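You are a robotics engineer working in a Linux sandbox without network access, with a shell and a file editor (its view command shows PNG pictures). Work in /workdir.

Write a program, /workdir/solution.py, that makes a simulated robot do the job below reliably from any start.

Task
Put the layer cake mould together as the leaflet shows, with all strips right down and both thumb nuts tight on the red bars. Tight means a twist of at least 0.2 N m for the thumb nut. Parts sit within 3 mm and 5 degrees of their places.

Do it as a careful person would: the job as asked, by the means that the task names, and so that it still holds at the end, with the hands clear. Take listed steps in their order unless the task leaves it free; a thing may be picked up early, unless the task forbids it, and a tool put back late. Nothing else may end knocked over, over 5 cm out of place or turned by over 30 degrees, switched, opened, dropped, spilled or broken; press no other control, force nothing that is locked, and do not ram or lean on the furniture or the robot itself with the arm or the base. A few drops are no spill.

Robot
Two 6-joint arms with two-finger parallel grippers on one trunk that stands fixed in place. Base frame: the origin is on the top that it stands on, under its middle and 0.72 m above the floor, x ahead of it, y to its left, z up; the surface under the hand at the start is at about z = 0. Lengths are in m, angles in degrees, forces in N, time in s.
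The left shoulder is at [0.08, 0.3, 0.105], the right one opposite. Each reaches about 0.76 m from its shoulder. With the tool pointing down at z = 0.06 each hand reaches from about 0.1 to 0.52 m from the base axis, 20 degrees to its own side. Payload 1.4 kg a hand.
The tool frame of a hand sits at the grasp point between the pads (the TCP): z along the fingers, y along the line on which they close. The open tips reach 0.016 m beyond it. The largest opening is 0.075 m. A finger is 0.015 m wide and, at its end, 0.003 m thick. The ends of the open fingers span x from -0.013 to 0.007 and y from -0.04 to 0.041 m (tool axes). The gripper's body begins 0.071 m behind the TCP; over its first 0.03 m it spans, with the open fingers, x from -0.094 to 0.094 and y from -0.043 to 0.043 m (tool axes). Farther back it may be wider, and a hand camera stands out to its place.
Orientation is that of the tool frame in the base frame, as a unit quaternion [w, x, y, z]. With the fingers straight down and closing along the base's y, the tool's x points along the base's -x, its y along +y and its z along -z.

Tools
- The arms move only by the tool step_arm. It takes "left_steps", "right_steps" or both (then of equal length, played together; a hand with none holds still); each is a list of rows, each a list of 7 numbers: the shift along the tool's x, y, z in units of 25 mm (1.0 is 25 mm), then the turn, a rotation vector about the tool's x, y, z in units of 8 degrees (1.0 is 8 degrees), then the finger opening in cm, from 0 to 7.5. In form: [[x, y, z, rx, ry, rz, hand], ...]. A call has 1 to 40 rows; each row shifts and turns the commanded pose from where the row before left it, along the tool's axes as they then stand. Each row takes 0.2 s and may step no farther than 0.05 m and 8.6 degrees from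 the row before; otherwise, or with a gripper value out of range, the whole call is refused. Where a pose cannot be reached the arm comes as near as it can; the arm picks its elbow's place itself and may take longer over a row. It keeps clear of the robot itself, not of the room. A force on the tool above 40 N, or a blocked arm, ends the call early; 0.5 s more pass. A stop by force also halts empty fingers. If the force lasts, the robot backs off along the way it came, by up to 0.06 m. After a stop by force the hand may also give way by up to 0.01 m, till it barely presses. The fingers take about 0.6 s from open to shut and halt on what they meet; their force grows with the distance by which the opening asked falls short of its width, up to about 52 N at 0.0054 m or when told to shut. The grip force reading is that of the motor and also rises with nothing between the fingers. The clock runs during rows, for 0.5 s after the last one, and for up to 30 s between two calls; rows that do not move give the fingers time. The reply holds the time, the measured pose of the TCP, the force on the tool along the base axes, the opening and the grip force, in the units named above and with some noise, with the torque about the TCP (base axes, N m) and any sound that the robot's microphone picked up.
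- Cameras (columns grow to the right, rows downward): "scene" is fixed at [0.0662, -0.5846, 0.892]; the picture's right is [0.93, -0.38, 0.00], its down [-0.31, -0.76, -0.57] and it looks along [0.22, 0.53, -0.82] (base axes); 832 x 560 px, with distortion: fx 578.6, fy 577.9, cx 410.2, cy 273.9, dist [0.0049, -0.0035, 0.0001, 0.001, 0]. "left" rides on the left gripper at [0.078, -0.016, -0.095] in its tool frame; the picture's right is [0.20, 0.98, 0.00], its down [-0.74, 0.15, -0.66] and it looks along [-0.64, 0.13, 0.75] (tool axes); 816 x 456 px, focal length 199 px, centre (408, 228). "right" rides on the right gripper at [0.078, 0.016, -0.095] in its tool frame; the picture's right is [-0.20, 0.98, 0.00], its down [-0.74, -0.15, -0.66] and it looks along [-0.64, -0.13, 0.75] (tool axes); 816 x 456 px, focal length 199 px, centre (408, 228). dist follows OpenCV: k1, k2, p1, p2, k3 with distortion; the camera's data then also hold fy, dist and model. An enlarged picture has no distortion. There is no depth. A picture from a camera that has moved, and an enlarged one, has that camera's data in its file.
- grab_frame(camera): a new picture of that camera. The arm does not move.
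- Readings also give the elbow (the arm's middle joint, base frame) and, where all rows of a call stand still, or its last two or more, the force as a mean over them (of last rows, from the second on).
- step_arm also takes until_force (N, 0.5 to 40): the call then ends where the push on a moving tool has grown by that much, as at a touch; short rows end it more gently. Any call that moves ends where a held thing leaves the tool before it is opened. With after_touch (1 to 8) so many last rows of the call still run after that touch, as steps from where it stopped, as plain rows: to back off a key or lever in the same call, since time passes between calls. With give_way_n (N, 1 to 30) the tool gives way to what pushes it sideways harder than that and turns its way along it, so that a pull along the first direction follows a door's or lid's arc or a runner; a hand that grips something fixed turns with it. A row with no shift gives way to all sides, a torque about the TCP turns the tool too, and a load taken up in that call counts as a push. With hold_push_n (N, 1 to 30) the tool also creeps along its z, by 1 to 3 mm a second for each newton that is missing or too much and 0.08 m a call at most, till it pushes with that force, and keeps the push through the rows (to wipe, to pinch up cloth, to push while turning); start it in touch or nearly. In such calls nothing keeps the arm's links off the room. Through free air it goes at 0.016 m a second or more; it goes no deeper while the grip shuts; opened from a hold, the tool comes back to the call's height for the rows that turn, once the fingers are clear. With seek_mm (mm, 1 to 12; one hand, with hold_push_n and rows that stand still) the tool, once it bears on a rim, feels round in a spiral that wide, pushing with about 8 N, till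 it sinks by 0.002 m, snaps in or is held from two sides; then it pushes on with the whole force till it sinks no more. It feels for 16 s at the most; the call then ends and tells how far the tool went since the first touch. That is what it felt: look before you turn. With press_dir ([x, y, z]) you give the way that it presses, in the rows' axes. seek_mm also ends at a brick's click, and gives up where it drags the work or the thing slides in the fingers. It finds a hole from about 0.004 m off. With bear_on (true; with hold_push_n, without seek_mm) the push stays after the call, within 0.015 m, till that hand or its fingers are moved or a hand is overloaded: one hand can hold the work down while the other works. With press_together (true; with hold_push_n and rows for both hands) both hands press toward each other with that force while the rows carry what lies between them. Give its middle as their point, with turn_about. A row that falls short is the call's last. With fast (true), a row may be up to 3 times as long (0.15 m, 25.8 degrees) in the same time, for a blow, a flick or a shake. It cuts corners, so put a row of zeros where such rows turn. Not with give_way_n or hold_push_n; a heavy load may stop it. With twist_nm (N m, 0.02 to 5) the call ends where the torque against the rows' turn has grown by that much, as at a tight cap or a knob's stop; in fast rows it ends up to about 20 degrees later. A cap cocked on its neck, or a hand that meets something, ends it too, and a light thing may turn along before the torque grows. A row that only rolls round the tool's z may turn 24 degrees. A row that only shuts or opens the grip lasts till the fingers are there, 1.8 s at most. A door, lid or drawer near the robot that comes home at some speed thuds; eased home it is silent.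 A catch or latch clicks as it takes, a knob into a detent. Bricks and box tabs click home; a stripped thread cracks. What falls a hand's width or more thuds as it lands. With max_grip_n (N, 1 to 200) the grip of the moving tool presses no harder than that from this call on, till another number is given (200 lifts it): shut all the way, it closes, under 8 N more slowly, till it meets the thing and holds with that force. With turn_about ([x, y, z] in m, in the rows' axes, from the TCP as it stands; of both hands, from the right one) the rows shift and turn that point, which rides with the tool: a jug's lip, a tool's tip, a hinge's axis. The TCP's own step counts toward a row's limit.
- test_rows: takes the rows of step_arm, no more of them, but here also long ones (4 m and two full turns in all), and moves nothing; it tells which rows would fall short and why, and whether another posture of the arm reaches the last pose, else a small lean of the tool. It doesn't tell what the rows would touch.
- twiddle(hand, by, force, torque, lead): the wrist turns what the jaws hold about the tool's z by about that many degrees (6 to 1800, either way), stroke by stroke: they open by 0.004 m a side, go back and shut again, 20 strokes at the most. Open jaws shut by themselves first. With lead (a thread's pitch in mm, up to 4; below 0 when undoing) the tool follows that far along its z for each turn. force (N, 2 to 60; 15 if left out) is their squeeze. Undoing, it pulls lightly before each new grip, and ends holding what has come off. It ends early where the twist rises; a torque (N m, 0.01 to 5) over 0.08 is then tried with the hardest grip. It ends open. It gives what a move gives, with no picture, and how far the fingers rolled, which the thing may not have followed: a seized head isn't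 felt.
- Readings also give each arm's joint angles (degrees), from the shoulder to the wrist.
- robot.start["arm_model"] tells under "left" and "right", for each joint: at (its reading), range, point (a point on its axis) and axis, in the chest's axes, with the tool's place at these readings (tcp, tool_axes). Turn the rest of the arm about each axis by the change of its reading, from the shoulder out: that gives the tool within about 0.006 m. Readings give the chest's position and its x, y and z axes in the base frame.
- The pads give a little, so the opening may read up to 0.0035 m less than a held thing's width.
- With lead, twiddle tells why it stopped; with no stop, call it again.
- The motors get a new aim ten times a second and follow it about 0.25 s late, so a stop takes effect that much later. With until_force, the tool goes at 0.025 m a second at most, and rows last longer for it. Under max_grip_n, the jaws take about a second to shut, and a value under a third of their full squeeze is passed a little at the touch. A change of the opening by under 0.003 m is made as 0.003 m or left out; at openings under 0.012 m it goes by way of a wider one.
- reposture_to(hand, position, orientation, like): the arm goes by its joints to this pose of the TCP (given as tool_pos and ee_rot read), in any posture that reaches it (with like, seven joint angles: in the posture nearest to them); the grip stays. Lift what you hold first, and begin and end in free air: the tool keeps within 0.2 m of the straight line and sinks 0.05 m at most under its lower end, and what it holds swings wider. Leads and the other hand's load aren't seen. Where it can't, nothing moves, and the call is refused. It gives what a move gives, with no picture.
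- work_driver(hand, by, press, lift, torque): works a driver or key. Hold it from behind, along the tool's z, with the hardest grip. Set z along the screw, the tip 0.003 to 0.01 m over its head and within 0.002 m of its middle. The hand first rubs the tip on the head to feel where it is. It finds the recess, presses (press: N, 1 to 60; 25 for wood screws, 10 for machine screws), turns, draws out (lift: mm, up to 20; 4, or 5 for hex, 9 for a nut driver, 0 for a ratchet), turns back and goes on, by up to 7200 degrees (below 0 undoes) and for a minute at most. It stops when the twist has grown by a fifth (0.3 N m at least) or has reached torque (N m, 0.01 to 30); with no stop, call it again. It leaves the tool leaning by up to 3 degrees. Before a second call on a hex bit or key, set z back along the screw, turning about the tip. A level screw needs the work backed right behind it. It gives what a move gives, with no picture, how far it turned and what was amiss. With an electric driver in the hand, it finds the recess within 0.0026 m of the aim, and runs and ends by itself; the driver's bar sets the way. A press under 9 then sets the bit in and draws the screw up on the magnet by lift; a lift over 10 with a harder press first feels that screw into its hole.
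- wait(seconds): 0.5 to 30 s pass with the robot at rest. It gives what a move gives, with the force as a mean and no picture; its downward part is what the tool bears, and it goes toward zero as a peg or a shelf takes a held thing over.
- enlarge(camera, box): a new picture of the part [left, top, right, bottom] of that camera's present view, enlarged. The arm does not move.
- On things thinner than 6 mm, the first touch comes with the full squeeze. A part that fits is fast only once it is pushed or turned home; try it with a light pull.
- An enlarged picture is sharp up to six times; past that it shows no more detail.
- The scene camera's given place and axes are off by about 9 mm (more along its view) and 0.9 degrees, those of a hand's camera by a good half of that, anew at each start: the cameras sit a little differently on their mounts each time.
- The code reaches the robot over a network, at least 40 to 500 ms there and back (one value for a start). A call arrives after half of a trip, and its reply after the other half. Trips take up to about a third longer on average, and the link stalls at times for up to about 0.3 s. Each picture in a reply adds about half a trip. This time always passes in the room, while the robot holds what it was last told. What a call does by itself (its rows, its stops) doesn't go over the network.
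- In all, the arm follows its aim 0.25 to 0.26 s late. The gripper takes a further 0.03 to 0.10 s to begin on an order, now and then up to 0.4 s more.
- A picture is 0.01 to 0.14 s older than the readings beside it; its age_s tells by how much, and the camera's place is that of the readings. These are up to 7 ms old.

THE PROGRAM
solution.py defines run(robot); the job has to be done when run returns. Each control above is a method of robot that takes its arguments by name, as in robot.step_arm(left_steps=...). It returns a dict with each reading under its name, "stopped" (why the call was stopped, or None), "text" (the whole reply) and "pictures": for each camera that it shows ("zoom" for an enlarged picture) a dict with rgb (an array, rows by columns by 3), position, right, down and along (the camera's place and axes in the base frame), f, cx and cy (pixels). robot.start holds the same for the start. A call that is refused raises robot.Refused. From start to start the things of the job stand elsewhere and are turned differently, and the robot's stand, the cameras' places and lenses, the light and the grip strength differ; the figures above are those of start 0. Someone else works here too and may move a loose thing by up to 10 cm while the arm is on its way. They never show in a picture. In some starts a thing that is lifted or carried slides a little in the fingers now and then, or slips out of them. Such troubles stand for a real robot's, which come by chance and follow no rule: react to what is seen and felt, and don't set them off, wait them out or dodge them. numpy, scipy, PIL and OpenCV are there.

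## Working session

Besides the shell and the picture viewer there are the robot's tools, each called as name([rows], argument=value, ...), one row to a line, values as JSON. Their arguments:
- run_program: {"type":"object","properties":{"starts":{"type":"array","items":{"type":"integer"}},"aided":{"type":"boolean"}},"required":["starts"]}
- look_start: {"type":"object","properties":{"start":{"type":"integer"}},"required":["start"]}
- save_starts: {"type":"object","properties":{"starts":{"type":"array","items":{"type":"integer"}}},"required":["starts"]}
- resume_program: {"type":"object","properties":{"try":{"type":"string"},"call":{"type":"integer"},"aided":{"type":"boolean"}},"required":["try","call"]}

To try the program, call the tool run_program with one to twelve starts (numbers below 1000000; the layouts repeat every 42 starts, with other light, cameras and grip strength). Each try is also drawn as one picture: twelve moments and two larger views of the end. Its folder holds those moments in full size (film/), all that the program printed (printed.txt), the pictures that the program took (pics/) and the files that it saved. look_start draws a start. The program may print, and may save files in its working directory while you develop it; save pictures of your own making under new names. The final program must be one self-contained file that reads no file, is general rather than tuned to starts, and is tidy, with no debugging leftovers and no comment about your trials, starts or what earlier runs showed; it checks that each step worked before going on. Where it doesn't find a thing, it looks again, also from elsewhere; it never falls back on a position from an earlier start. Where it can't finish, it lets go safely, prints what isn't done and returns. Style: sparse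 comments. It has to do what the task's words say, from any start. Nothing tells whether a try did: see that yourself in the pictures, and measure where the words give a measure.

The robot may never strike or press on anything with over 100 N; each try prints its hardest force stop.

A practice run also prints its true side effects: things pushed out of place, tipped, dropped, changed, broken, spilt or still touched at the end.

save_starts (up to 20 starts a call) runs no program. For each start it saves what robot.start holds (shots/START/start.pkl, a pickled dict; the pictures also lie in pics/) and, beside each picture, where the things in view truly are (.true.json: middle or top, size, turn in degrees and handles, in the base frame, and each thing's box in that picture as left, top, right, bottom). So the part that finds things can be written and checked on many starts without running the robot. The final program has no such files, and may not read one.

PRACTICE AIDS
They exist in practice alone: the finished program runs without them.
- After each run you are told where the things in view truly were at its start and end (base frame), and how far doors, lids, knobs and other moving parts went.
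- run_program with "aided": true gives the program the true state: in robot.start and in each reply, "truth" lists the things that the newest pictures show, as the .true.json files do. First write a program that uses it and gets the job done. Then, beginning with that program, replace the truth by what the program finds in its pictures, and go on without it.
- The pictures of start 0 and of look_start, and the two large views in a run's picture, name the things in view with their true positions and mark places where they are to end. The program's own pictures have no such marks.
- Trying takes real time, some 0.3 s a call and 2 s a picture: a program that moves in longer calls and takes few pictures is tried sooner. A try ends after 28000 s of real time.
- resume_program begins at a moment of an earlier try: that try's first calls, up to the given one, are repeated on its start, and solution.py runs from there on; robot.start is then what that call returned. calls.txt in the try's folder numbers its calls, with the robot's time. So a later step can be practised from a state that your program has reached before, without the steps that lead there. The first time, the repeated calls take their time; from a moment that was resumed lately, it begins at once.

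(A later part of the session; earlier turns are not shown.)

View /workdir/tmp/m0.png

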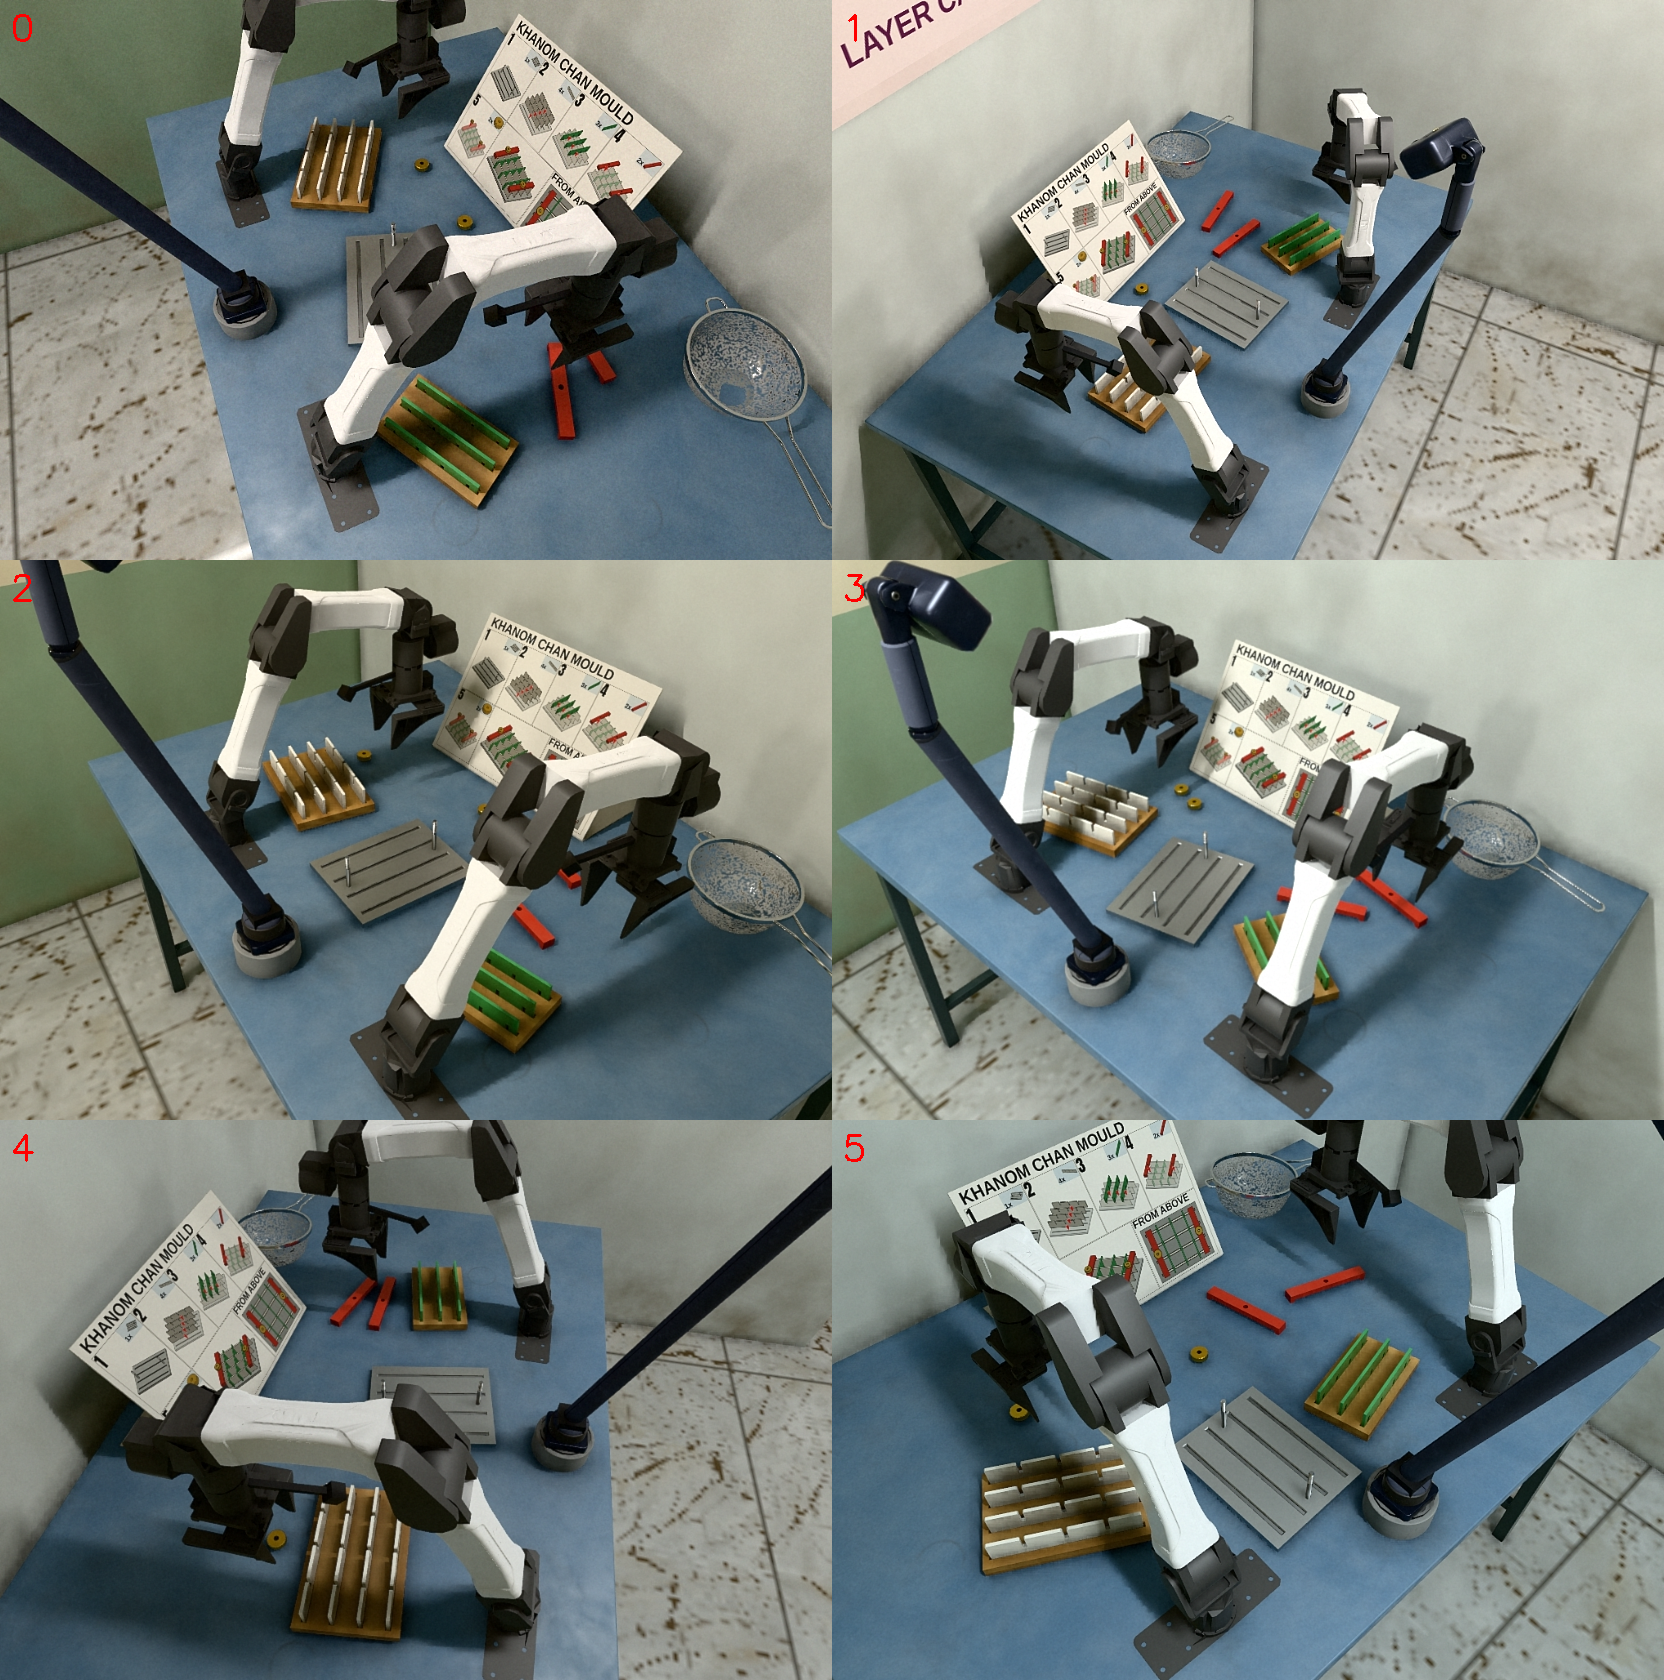

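View /workdir/tmp/m1.png

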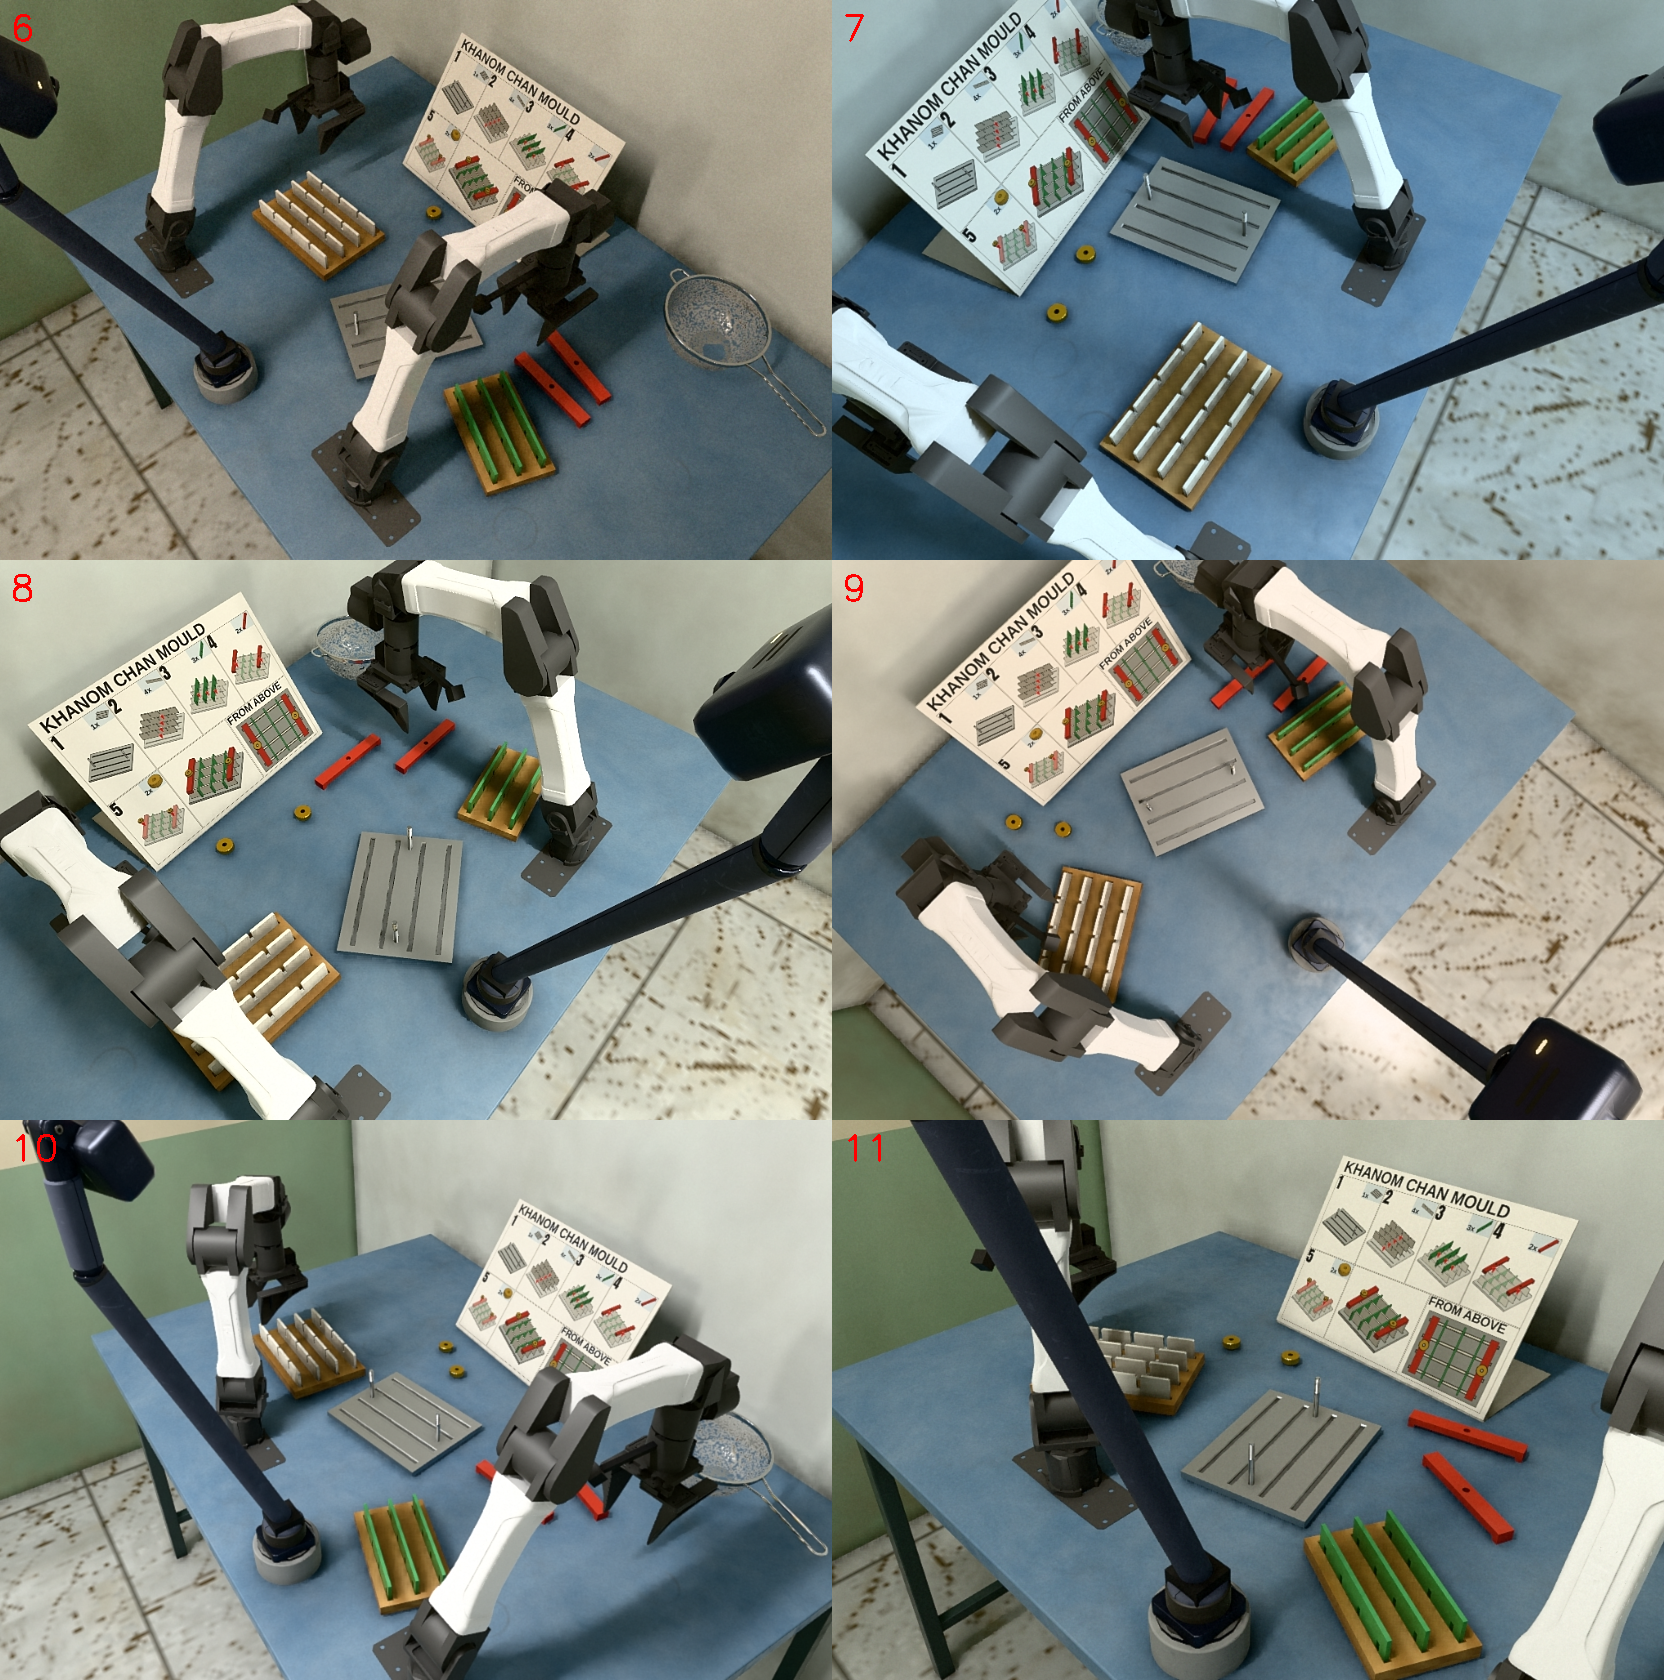

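```bash
cd /workdir; cat > solution.py <<'E'
import numpy as np
def run(robot):
    print([k for k in robot.start.keys()])
    print([m for m in dir(robot) if not m.startswith('_')])
    for box in ([440,30,760,300],[440,140,600,270],[560,170,700,300],[340,245,560,410],[460,380,660,560],[250,195,400,300],[380,200,490,260],[560,280,710,430]):
        r=robot.enlarge(camera='scene',box=box)
        p=r['pictures']['zoom']
        print(r['text'], {k:(v if k!='rgb' else v.shape) for k,v in p.items()})
    r=robot.grab_frame(camera='left'); print(r['text'],r.keys())
    r=robot.step_arm(left_steps=[[0,0,-1,0,0,0,7.5]]*2); print(r['text'],r.keys(),r['pictures'].keys())
    r=robot.test_rows(left_steps=[[0,0,-10,0,0,0,7.5]]*2); print(r['text'],r.keys())
    print(robot.start['truth'])
E
```

```text
(no output)
```

run_program(starts=[11], aided=true)

```text
start 11: the program ran to its end; ended at 3 s after 11 calls; force stops 0; side effects: none; picture: runs/004_start11/film.png
truly, at the start (base frame, m): mould base plate middle [0.29, 0.142, 0.039], turned 12.0 degrees; long mould strip middle [0.202, 0.422, 0.031], turned -60.0 degrees; long mould strip middle [0.237, 0.442, 0.031], turned -60.0 degrees; long mould strip middle [0.272, 0.462, 0.031], turned -60.0 degrees; long mould strip middle [0.306, 0.482, 0.031], turned -60.0 degrees; cross mould strip middle [0.138, -0.083, 0.029], turned -119.0 degrees; cross mould strip middle [0.173, -0.103, 0.029], turned -119.0 degrees; cross mould strip middle [0.208, -0.122, 0.029], turned -119.0 degrees; clamp bar middle [0.378, -0.078, 0.008], turned -115.0 degrees; clamp bar middle [0.491, -0.014, 0.008], turned -78.0 degrees; thumb nut middle [0.478, 0.297, 0.008], turned 55.0 degrees; thumb nut middle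 [0.447, 0.401, 0.008], turned 142.0 degrees; long strip holder middle [0.254, 0.452, 0.011], turned -60.0 degrees; sieve middle [0.67, -0.29, 0.046], turned -100.0 degrees; cross strip holder middle [0.173, -0.103, 0.011], turned -119.0 degrees
truly, at the end (base frame, m): mould base plate middle [0.29, 0.142, 0.039], turned 12.0 degrees; long mould strip middle [0.202, 0.422, 0.031], turned -60.0 degrees; long mould strip middle [0.237, 0.442, 0.031], turned -60.0 degrees; long mould strip middle [0.272, 0.462, 0.031], turned -60.0 degrees; long mould strip middle [0.306, 0.482, 0.031], turned -60.0 degrees; cross mould strip middle [0.138, -0.083, 0.029], turned -119.0 degrees; cross mould strip middle [0.173, -0.103, 0.029], turned -119.0 degrees; cross mould strip middle [0.208, -0.122, 0.029], turned -119.0 degrees; clamp bar middle [0.378, -0.078, 0.008], turned -115.0 degrees; clamp bar middle [0.491, -0.014, 0.008], turned -78.0 degrees; thumb nut middle [0.478, 0.297, 0.008], turned 55.0 degrees; thumb nut middle [0.447, 0.401, 0.008], turned 142.0 degrees; long strip holder middle [0.254, 0.452, 0.011], turned -60.0 degrees; sieve middle [0.67, -0.29, 0.046], turned -100.0 degrees; cross strip holder middle [0.173, -0.103, 0.011], turned -119.0 degrees
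pictures']) dict_keys([])
left hand would fall short: row 1, 2 (row 1: joint 4 at its end (1 is at the shoulder); short by 0.241 m and 0.0 degrees; no clear posture reaches the last pose from here) dict_keys(['stopped', 'text', 'left hand would fall short', 'truth', 'pictures'])
[{'name': 'mould base plate', 'centre': [0.29, 0.142, 0.039], 'size': [0.23, 0.18, 0.077], 'yaw': 12.0, 'tilt': 0, 'foot_top_z': [0.0, 0.077]}, {'name': 'long mould strip', 'centre': [0.202, 0.422, 0.031], 'size': [0.204, 0.005, 0.044], 'yaw': -60.0, 'tilt': 0, 'foot_top_z': [0.009, 0.053]}, {'name': 'long mould strip', 'centre': [0.237, 0.442, 0.031], 'size': [0.204, 0.005, 0.044], 'yaw': -60.0, 'tilt': 0, 'foot_top_z': [0.009, 0.053]}, {'name': 'long mould strip', 'centre': [0.272, 0.462, 0.031], 'size': [0.204, 0.005, 0.044], 'yaw': -60.0, 'tilt': 0, 'foot_top_z': [0.009, 0.053]}, {'name': 'long mould strip', 'centre': [0.306, 0.482, 0.031], 'size': [0.204, 0.005, 0.044], 'yaw': -60.0, 'tilt': 0, 'foot_top_z': [0.009, 0.053]}, {'name': 'cross mould strip', 'centre': [0.138, -0.083, 0.029], 'size': [0.166, 0.005, 0.04], 'yaw': -119.0, 'tilt': 0, 'foot_top_z': [0.009, 0.049]}, {'name': 'cross mould strip', 'centre': [0.173, -0.103, 0.029], 'size': [0.166, 0.005, 0.04], 'yaw': -119.0, 'tilt': 0, 'foot_top_z': [0.009, 0.049]}, {'name': 'cross mould strip', 'centre': [0.208, -0.122, 0.029], 'size': [0.166, 0.005, 0.04], 'yaw': -119.0, 'tilt': 0, 'foot_top_z': [0.009, 0.049]}, {'name': 'clamp bar', 'centre': [0.378, -0.078, 0.008], 'size': [0.16, 0.022, 0.016], 'yaw': -115.0, 'tilt': 0, 'foot_top_z': [0.0, 0.016]}, {'name': 'clamp bar', 'centre': [0.491, -0.014, 0.008], 'size': [0.16, 0.022, 0.016], 'yaw': -78.0, 'tilt': 0, 'foot_top_z': [0.0, 0.016]}, {'name': 'thumb nut', 'centre': [0.478, 0.297,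 0.008], 'size': [0.03, 0.03, 0.016], 'yaw': 55.0, 'tilt': 0, 'foot_top_z': [0.0, 0.016]}, {'name': 'thumb nut', 'centre': [0.447, 0.401, 0.008], 'size': [0.03, 0.03, 0.016], 'yaw': 142.0, 'tilt': 0, 'foot_top_z': [0.0, 0.016]}, {'name': 'long strip holder', 'centre': [0.254, 0.452, 0.011], 'size': [0.226, 0.154, 0.021], 'yaw': -60.0, 'tilt': 0, 'foot_top_z': [0.0, 0.021]}, {'name': 'sieve', 'centre': [0.67, -0.29, 0.046], 'size': [0.347, 0.17, 0.093], 'yaw': -100.0, 'tilt': 0, 'foot_top_z': [0.0, 0.093], 'handles': [[0.651, -0.396, 0.061]]}, {'name': 'cross strip holder', 'centre': [0.173, -0.103, 0.011], 'size': [0.188, 0.114, 0.021], 'yaw': -119.0, 'tilt': 0, 'foot_top_z': [0.0, 0.021]}]
```

```bash
cd /workdir; ls runs/* runs/004_start11/pics; cat runs/004_start11/calls.txt; head -c 5000 runs/004_start11/printed.txt
```

```text
runs/004_start11:
calls.txt
film
film.png
pics
printed.txt
solution.py

runs/004_start11/pics:
000_left.json
000_left.png
000_right.json
000_right.png
000_scene.json
000_scene.png
001_zoom.json
001_zoom.png
002_zoom.json
002_zoom.png
003_zoom.json
003_zoom.png
004_zoom.json
004_zoom.png
005_zoom.json
005_zoom.png
006_zoom.json
006_zoom.png
007_zoom.json
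007_zoom.png
008_zoom.json
008_zoom.png
009_left.json
009_left.png
1 0.1 s enlarge
2 0.3 s enlarge
3 0.5 s enlarge
4 0.7 s enlarge
5 0.8 s enlarge
6 1.0 s enlarge
7 1.2 s enlarge
8 1.4 s enlarge
9 1.5 s grab_frame
10 2.6 s step_arm
11 2.7 s test_rows
['stopped', 'text', 'clock', 'left_tool_pos', 'left_ee_rot', 'left_ft_force', 'left_wrist_torque', 'left_finger_gap', 'left_grip_force', 'left_joint angles', 'left_elbow', 'right_tool_pos', 'right_ee_rot', 'right_ft_force', 'right_wrist_torque', 'right_finger_gap', 'right_grip_force', 'right_joint angles', 'right_elbow', 'chest position', 'chest axes', 'truth', 'pictures', 'arm_model']
['Refused', 'start']
2.08 times; it has an f, cx and cy of its own {'position': array([-0.3459, -0.3914,  0.6244]), 'right': array([ 0.6973, -0.7168,  0.    ]), 'down': array([-0.3867, -0.3762, -0.842 ]), 'along': array([ 0.6035,  0.5871, -0.5395]), 'f': 1584.2, 'cx': 21.3, 'cy': 508.6, 'age_s': 0.085, 'rgb': (563, 832, 3)}
4.33 times; it has an f, cx and cy of its own {'position': array([-0.3459, -0.3914,  0.6244]), 'right': array([ 0.6973, -0.7168,  0.    ]), 'down': array([-0.3867, -0.3762, -0.842 ]), 'along': array([ 0.6035,  0.5871, -0.5395]), 'f': 3289.8, 'cx': -58.8, 'cy': 580.1, 'age_s': 0.075, 'rgb': (563, 832, 3)}
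4.33 times; it has an f, cx and cy of its own {'position': array([-0.3459, -0.3914,  0.6244]), 'right': array([ 0.6973, -0.7168,  0.    ]), 'down': array([-0.3867, -0.3762, -0.842 ]), 'along': array([ 0.6035,  0.5871, -0.5395]), 'f': 3291.8, 'cx': -534.7, 'cy': 450.1, 'age_s': 0.045, 'rgb': (563, 832, 3)}
3.41 times; it has an f, cx and cy of its own {'position': array([-0.3459, -0.3914,  0.6244]), 'right': array([ 0.6973, -0.7168,  0.    ]), 'down': array([-0.3867, -0.3762, -0.842 ]), 'along': array([ 0.6035,  0.5871, -0.5395]), 'f': 2591.4, 'cx': 280.5, 'cy': 98.5, 'age_s': 0.092, 'rgb': (563, 832, 3)}
3.13 times; it has an f, cx and cy of its own {'position': array([-0.3459, -0.3914,  0.6244]), 'right': array([ 0.6973, -0.7168,  0.    ]), 'down': array([-0.3867, -0.3762, -0.842 ]), 'along': array([ 0.6035,  0.5871, -0.5395]), 'f': 2377.4, 'cx': -51.7, 'cy': -331.9, 'age_s': 0.081, 'rgb': (563, 832, 3)}
5.35 times; it has an f, cx and cy of its own {'position': array([-0.3459, -0.3914,  0.6244]), 'right': array([ 0.6973, -0.7168,  0.    ]), 'down': array([-0.3867, -0.3762, -0.842 ]), 'along': array([ 0.6035,  0.5871, -0.5395]), 'f': 4069.4, 'cx': 872.3, 'cy': 423.1, 'age_s': 0.051, 'rgb': (563, 832, 3)}
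7.56 times; it has an f, cx and cy of its own {'position': array([-0.3459, -0.3914,  0.6244]), 'right': array([ 0.6973, -0.7168,  0.    ]), 'down': array([-0.3867, -0.3762, -0.842 ]), 'along': array([ 0.6035,  0.5871, -0.5395]), 'f': 5748.1, 'cx': 228.6, 'cy': 613.7, 'age_s': 0.098, 'rgb': (563, 832, 3)}
3.75 times; it has an f, cx and cy of its own {'position': array([-0.3459, -0.3914,  0.6244]), 'right': array([ 0.6973, -0.7168,  0.    ]), 'down': array([-0.3867, -0.3762, -0.842 ]), 'along': array([ 0.6035,  0.5871, -0.5395]), 'f': 2852.6, 'cx': -426.4, 'cy': -22.8, 'age_s': 0.077, 'rgb': (563, 832, 3)}
taken dict_keys(['stopped', 'text', 'taken', 'truth', 'pictures'])
clock: 2.6
left_tool_pos: [0.1847, 0.5289, 0.1704]
left_ee_rot: [-0.003, -0.002, 1.0, 0.006]
left_ft_force: [-2.2, -4.5, -3.4]
left_wrist_torque: [0.05, -0.03, 0.03]
left_finger_gap: 0.075
left_grip_force: 0.0
left_joint angles: [-53.2, 3.0, 0.0, 91.2, 85.4, 90.7, -53.0]
left_elbow: [0.0801, 0.3269, 0.3691]
right_tool_pos: [0.3967, -0.2957, 0.1244]
right_ee_rot: [-0.009, 0.0, 1.0, 0.004]
right_ft_force: [0.3, 0.2, -0.4]
right_wrist_torque: [0.02, 0.05, 0.01]
right_finger_gap: 0.075
right_grip_force: 0.0
right_joint angles: [0.5, 25.5, 0.0, 73.6, 81.9, 89.5, 0.4]
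right_elbow: [0.1941, -0.2988, 0.343]
left joints allow a turn about the tool's z of: [60.0, -180.0]
chest position: [-0.0001, 0.0, 0.105]
chest axes: [[1.0, 0.0, 0.0], [0.0, 1.0, 0.0], [0.0, 0.0, 1.0]] dict_keys(['stopped', 'text', 'clock', 'left_tool_pos', 'left_ee_rot', 'left_ft_force', 'left_wrist_torque', 'left_finger_gap', 'left_grip_force', 'left_joint angles', 'left_elbow', 'right_tool_pos', 'right_ee_rot', 'right_ft_force', 'right_wrist_torque', 'right_finger_gap', 'right_grip_force', 'right_joint angles', 'right_elbow', "left joints allow a turn about the tool's z of", 'chest position', 'chest axes', 'truth', 'pictures']) dict_keys([])
left hand would fall short: row 1, 2 (row 1: joint 4 at its end (1 is at the shoulder); short by 0.241 m and 0.0 degrees; no clear posture reaches the last pose from here) dict_keys(['stopped', 'text', 'left hand would fall short', 'truth', 'pictures'])
[{'name': 'mould base plate', 'centre': [0.29, 0.142, 0.039], 'size': [0.23, 0.18, 0.077], 'yaw': 12.0, 'tilt': 0, 'foot_top_z': [0.0, 0.077]}, {'name': 'long mould strip', 'centre': [0.202, 0.422, 0.031], 'size': [0.204, 0.005, 0.044], 'yaw': -60.0, 'tilt': 0, 'foot_top_z': [0.009, 0.053]}, {'name': 'long mould strip', 'centre': [0.237, 0.442, 0.031], 'size': [0.204, 0.005, 0.044], 'yaw': -60.0, 'tilt': 0, 'foot_top_z': [0.009, 0.053]}, {'name': 'long mould strip', 'centre': [0.272, 0.462, 0.031], 'size': [0.204, 0.005, 0.044], 'yaw': -60.0, 'tilt': 0, 'foot_top_z': [0.009, 0.053]}, {'name
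```

```bash
cd /workdir; cat > mont.py <<'E'
import sys,cv2,numpy as np
# mont.py out cols scale files...
out,cols,sc=sys.argv[1],int(sys.argv[2]),float(sys.argv[3])
ims=[]
for f in sys.argv[4:]:
    im=cv2.imread(f); im=cv2.resize(im,None,fx=sc,fy=sc,interpolation=cv2.INTER_AREA if sc<1 else cv2.INTER_CUBIC)
    cv2.putText(im,f.split('/')[-1][:-4],(4,14),0,0.45,(0,255,255),1); ims.append(im)
h=max(i.shape[0] for i in ims); w=max(i.shape[1] for i in ims)
rows=(len(ims)+cols-1)//cols
M=np.zeros((rows*h,cols*w,3),np.uint8)
for k,i in enumerate(ims): M[k//cols*h:k//cols*h+i.shape[0],k%cols*w:k%cols*w+i.shape[1]]=i
cv2.imwrite(out,M)
E
python3 mont.py tmp/a.png 2 1 runs/004_start11/pics/00[1-8]_zoom.png
```

```text
(no output)
```

View /workdir/tmp/a.png

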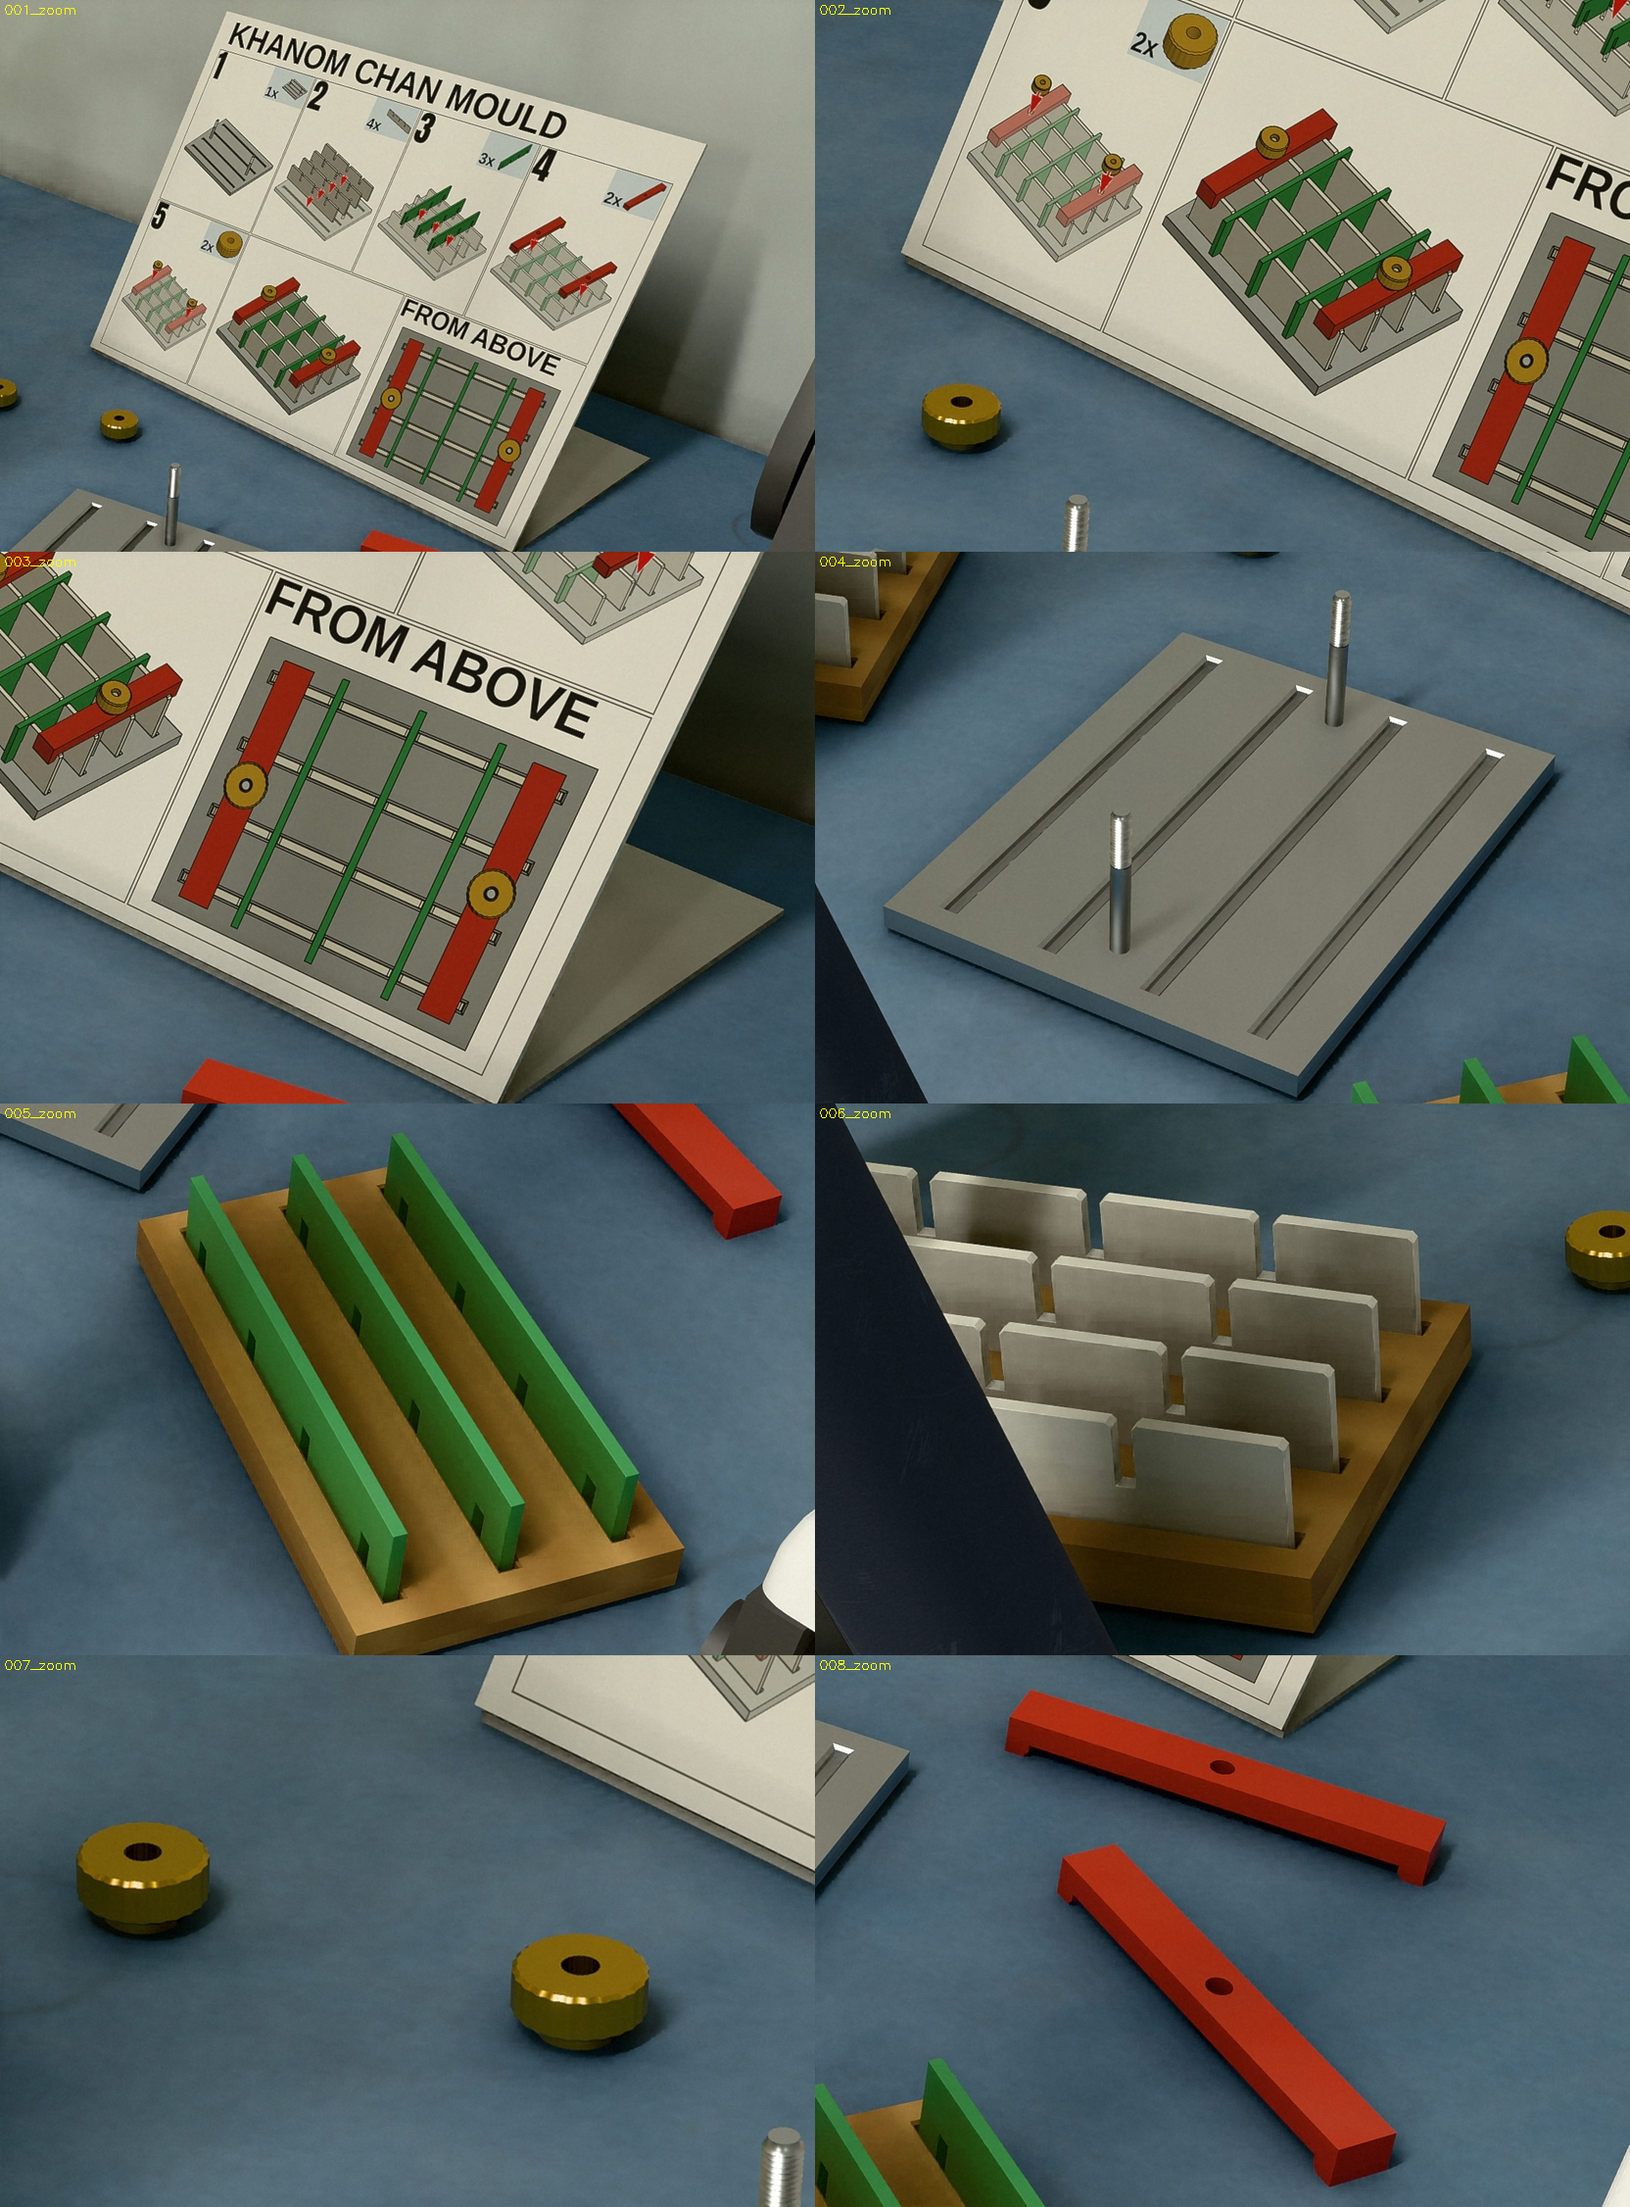

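```bash
cd /workdir; cat > solution.py <<'E'
import numpy as np, pickle, os, time
def run(robot):
    print(os.getcwd(), os.path.exists('/workdir/mont.py'), os.cpu_count())
    log=[]
    def go(rows,**k):
        t=time.time()
        r=robot.step_arm(right_steps=rows,left_steps=rows,**k)
        log.append((rows,{a:b for a,b in r.items() if a not in('pictures','truth')},time.time()-t))
        return r
    z=[0,0,0,0,0,0,7.5]
    go([z]); go([z]); go([z]*3)
    for ax in range(6):
        for sgn,n in ((1,8),(-1,16),(1,8)):
            for i in range(n):
                row=list(z); row[ax]=sgn*(0.08 if ax<3 else 0.0625)
                go([row])
    for ax in range(3):
        for sgn in (1,-1,-1,1):
            row=list(z); row[ax]=sgn*0.5
            go([row]*3); go([z]); go([z]*3)
    pickle.dump((log,{a:b for a,b in robot.start.items() if a!='pictures'}),open('log.pkl','wb'))
E
```

```text
(no output)
```

run_program(starts=[0,8])

```text
start 0: the program ran to its end; ended at 239 s after 231 calls; force stops 0; side effects: none; picture: runs/005_start0/film.png
truly, at the start (base frame, m): mould base plate middle [0.263, -0.048, 0.039], turned -108.0 degrees; long mould strip middle [0.209, 0.3, 0.031], turned -118.0 degrees; long mould strip middle [0.244, 0.282, 0.031], turned -118.0 degrees; long mould strip middle [0.279, 0.263, 0.031], turned -118.0 degrees; long mould strip middle [0.315, 0.244, 0.031], turned -118.0 degrees; cross mould strip middle [0.191, -0.357, 0.029], turned -60.0 degrees; cross mould strip middle [0.225, -0.337, 0.029], turned -60.0 degrees; cross mould strip middle [0.26, -0.317, 0.029], turned -60.0 degrees; clamp bar middle [0.429, -0.336, 0.008], turned 66.0 degrees; clamp bar middle [0.512, -0.274, 0.008],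 turned 88.0 degrees; thumb nut middle [0.438, 0.034, 0.008], turned 172.0 degrees; thumb nut middle [0.424, 0.208, 0.008], turned -94.0 degrees; long strip holder middle [0.262, 0.272, 0.011], turned -118.0 degrees; cross strip holder middle [0.225, -0.337, 0.011], turned -60.0 degrees; leaflet middle [0.613, 0.051, 0.133], turned -83.0 degrees; sieve middle [0.67, -0.49, 0.046], turned -100.0 degrees
truly, at the end (base frame, m): mould base plate middle [0.263, -0.048, 0.039], turned -108.0 degrees; long mould strip middle [0.209, 0.3, 0.031], turned -118.0 degrees; long mould strip middle [0.244, 0.282, 0.031], turned -118.0 degrees; long mould strip middle [0.279, 0.263, 0.031], turned -118.0 degrees; long mould strip middle [0.315, 0.244, 0.031], turned -118.0 degrees; cross mould strip middle [0.191, -0.357, 0.029], turned -60.0 degrees; cross mould strip middle [0.225, -0.337, 0.029], turned -60.0 degrees; cross mould strip middle [0.26, -0.317, 0.029], turned -60.0 degrees; clamp bar middle [0.429, -0.336, 0.008], turned 66.0 degrees; clamp bar middle [0.512, -0.274, 0.008], turned 88.0 degrees; thumb nut middle [0.438, 0.034, 0.008], turned 172.0 degrees; thumb nut middle [0.424, 0.208, 0.008], turned -94.0 degrees; long strip holder middle [0.262, 0.272, 0.011], turned -118.0 degrees; cross strip holder middle [0.225, -0.337, 0.011], turned -60.0 degrees; leaflet middle [0.613, 0.051, 0.133], turned -83.0 degrees; sieve middle [0.67, -0.49, 0.046], turned -100.0 degrees
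/workdir/runs/005_start0 True 2

start 8: the program ran to its end; ended at 294 s after 231 calls; force stops 0; side effects: none; picture: runs/005_start8/film.png
truly, at the start (base frame, m): mould base plate middle [0.22, -0.045, 0.039], turned 123.0 degrees; long mould strip middle [0.221, 0.238, 0.031], turned -94.0 degrees; long mould strip middle [0.261, 0.236, 0.031], turned -94.0 degrees; long mould strip middle [0.301, 0.233, 0.031], turned -94.0 degrees; long mould strip middle [0.341, 0.231, 0.031], turned -94.0 degrees; cross mould strip middle [0.175, -0.341, 0.029], turned -77.0 degrees; cross mould strip middle [0.214, -0.332, 0.029], turned -77.0 degrees; cross mould strip middle [0.253, -0.324, 0.029], turned -77.0 degrees; clamp bar middle [0.407, -0.329, 0.008], turned 90.0 degrees; clamp bar middle [0.497, -0.202, 0.008], turned 89.0 degrees; thumb nut middle [0.471, -0.054, 0.008], turned -18.0 degrees; thumb nut middle [0.523, 0.085, 0.008], turned 67.0 degrees; long strip holder middle [0.281, 0.235, 0.011], turned -94.0 degrees; cross strip holder middle [0.214, -0.332, 0.011], turned -77.0 degrees; sieve middle [0.67, -0.49, 0.046], turned -100.0 degrees; leaflet middle [0.682, -0.011, 0.133], turned -88.0 degrees
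truly, at the end (base frame, m): mould base plate middle [0.22, -0.045, 0.039], turned 123.0 degrees; long mould strip middle [0.221, 0.238, 0.031], turned -94.0 degrees; long mould strip middle [0.261, 0.236, 0.031], turned -94.0 degrees; long mould strip middle [0.301, 0.233, 0.031], turned -94.0 degrees; long mould strip middle [0.341, 0.231, 0.031], turned -94.0 degrees; cross mould strip middle [0.175, -0.341, 0.029], turned -77.0 degrees; cross mould strip middle [0.214, -0.332, 0.029], turned -77.0 degrees; cross mould strip middle [0.253, -0.324, 0.029], turned -77.0 degrees; clamp bar middle [0.407, -0.329, 0.008], turned 90.0 degrees; clamp bar middle [0.497, -0.202, 0.008], turned 89.0 degrees; thumb nut middle [0.471, -0.054, 0.008], turned -18.0 degrees; thumb nut middle [0.523, 0.085, 0.008], turned 67.0 degrees; long strip holder middle [0.281, 0.235, 0.011], turned -94.0 degrees; cross strip holder middle [0.214, -0.332, 0.011], turned -77.0 degrees; sieve middle [0.67, -0.49, 0.046], turned -100.0 degrees; leaflet middle [0.682, -0.011, 0.133], turned -88.0 degrees
/workdir/runs/005_start8 True 2
```

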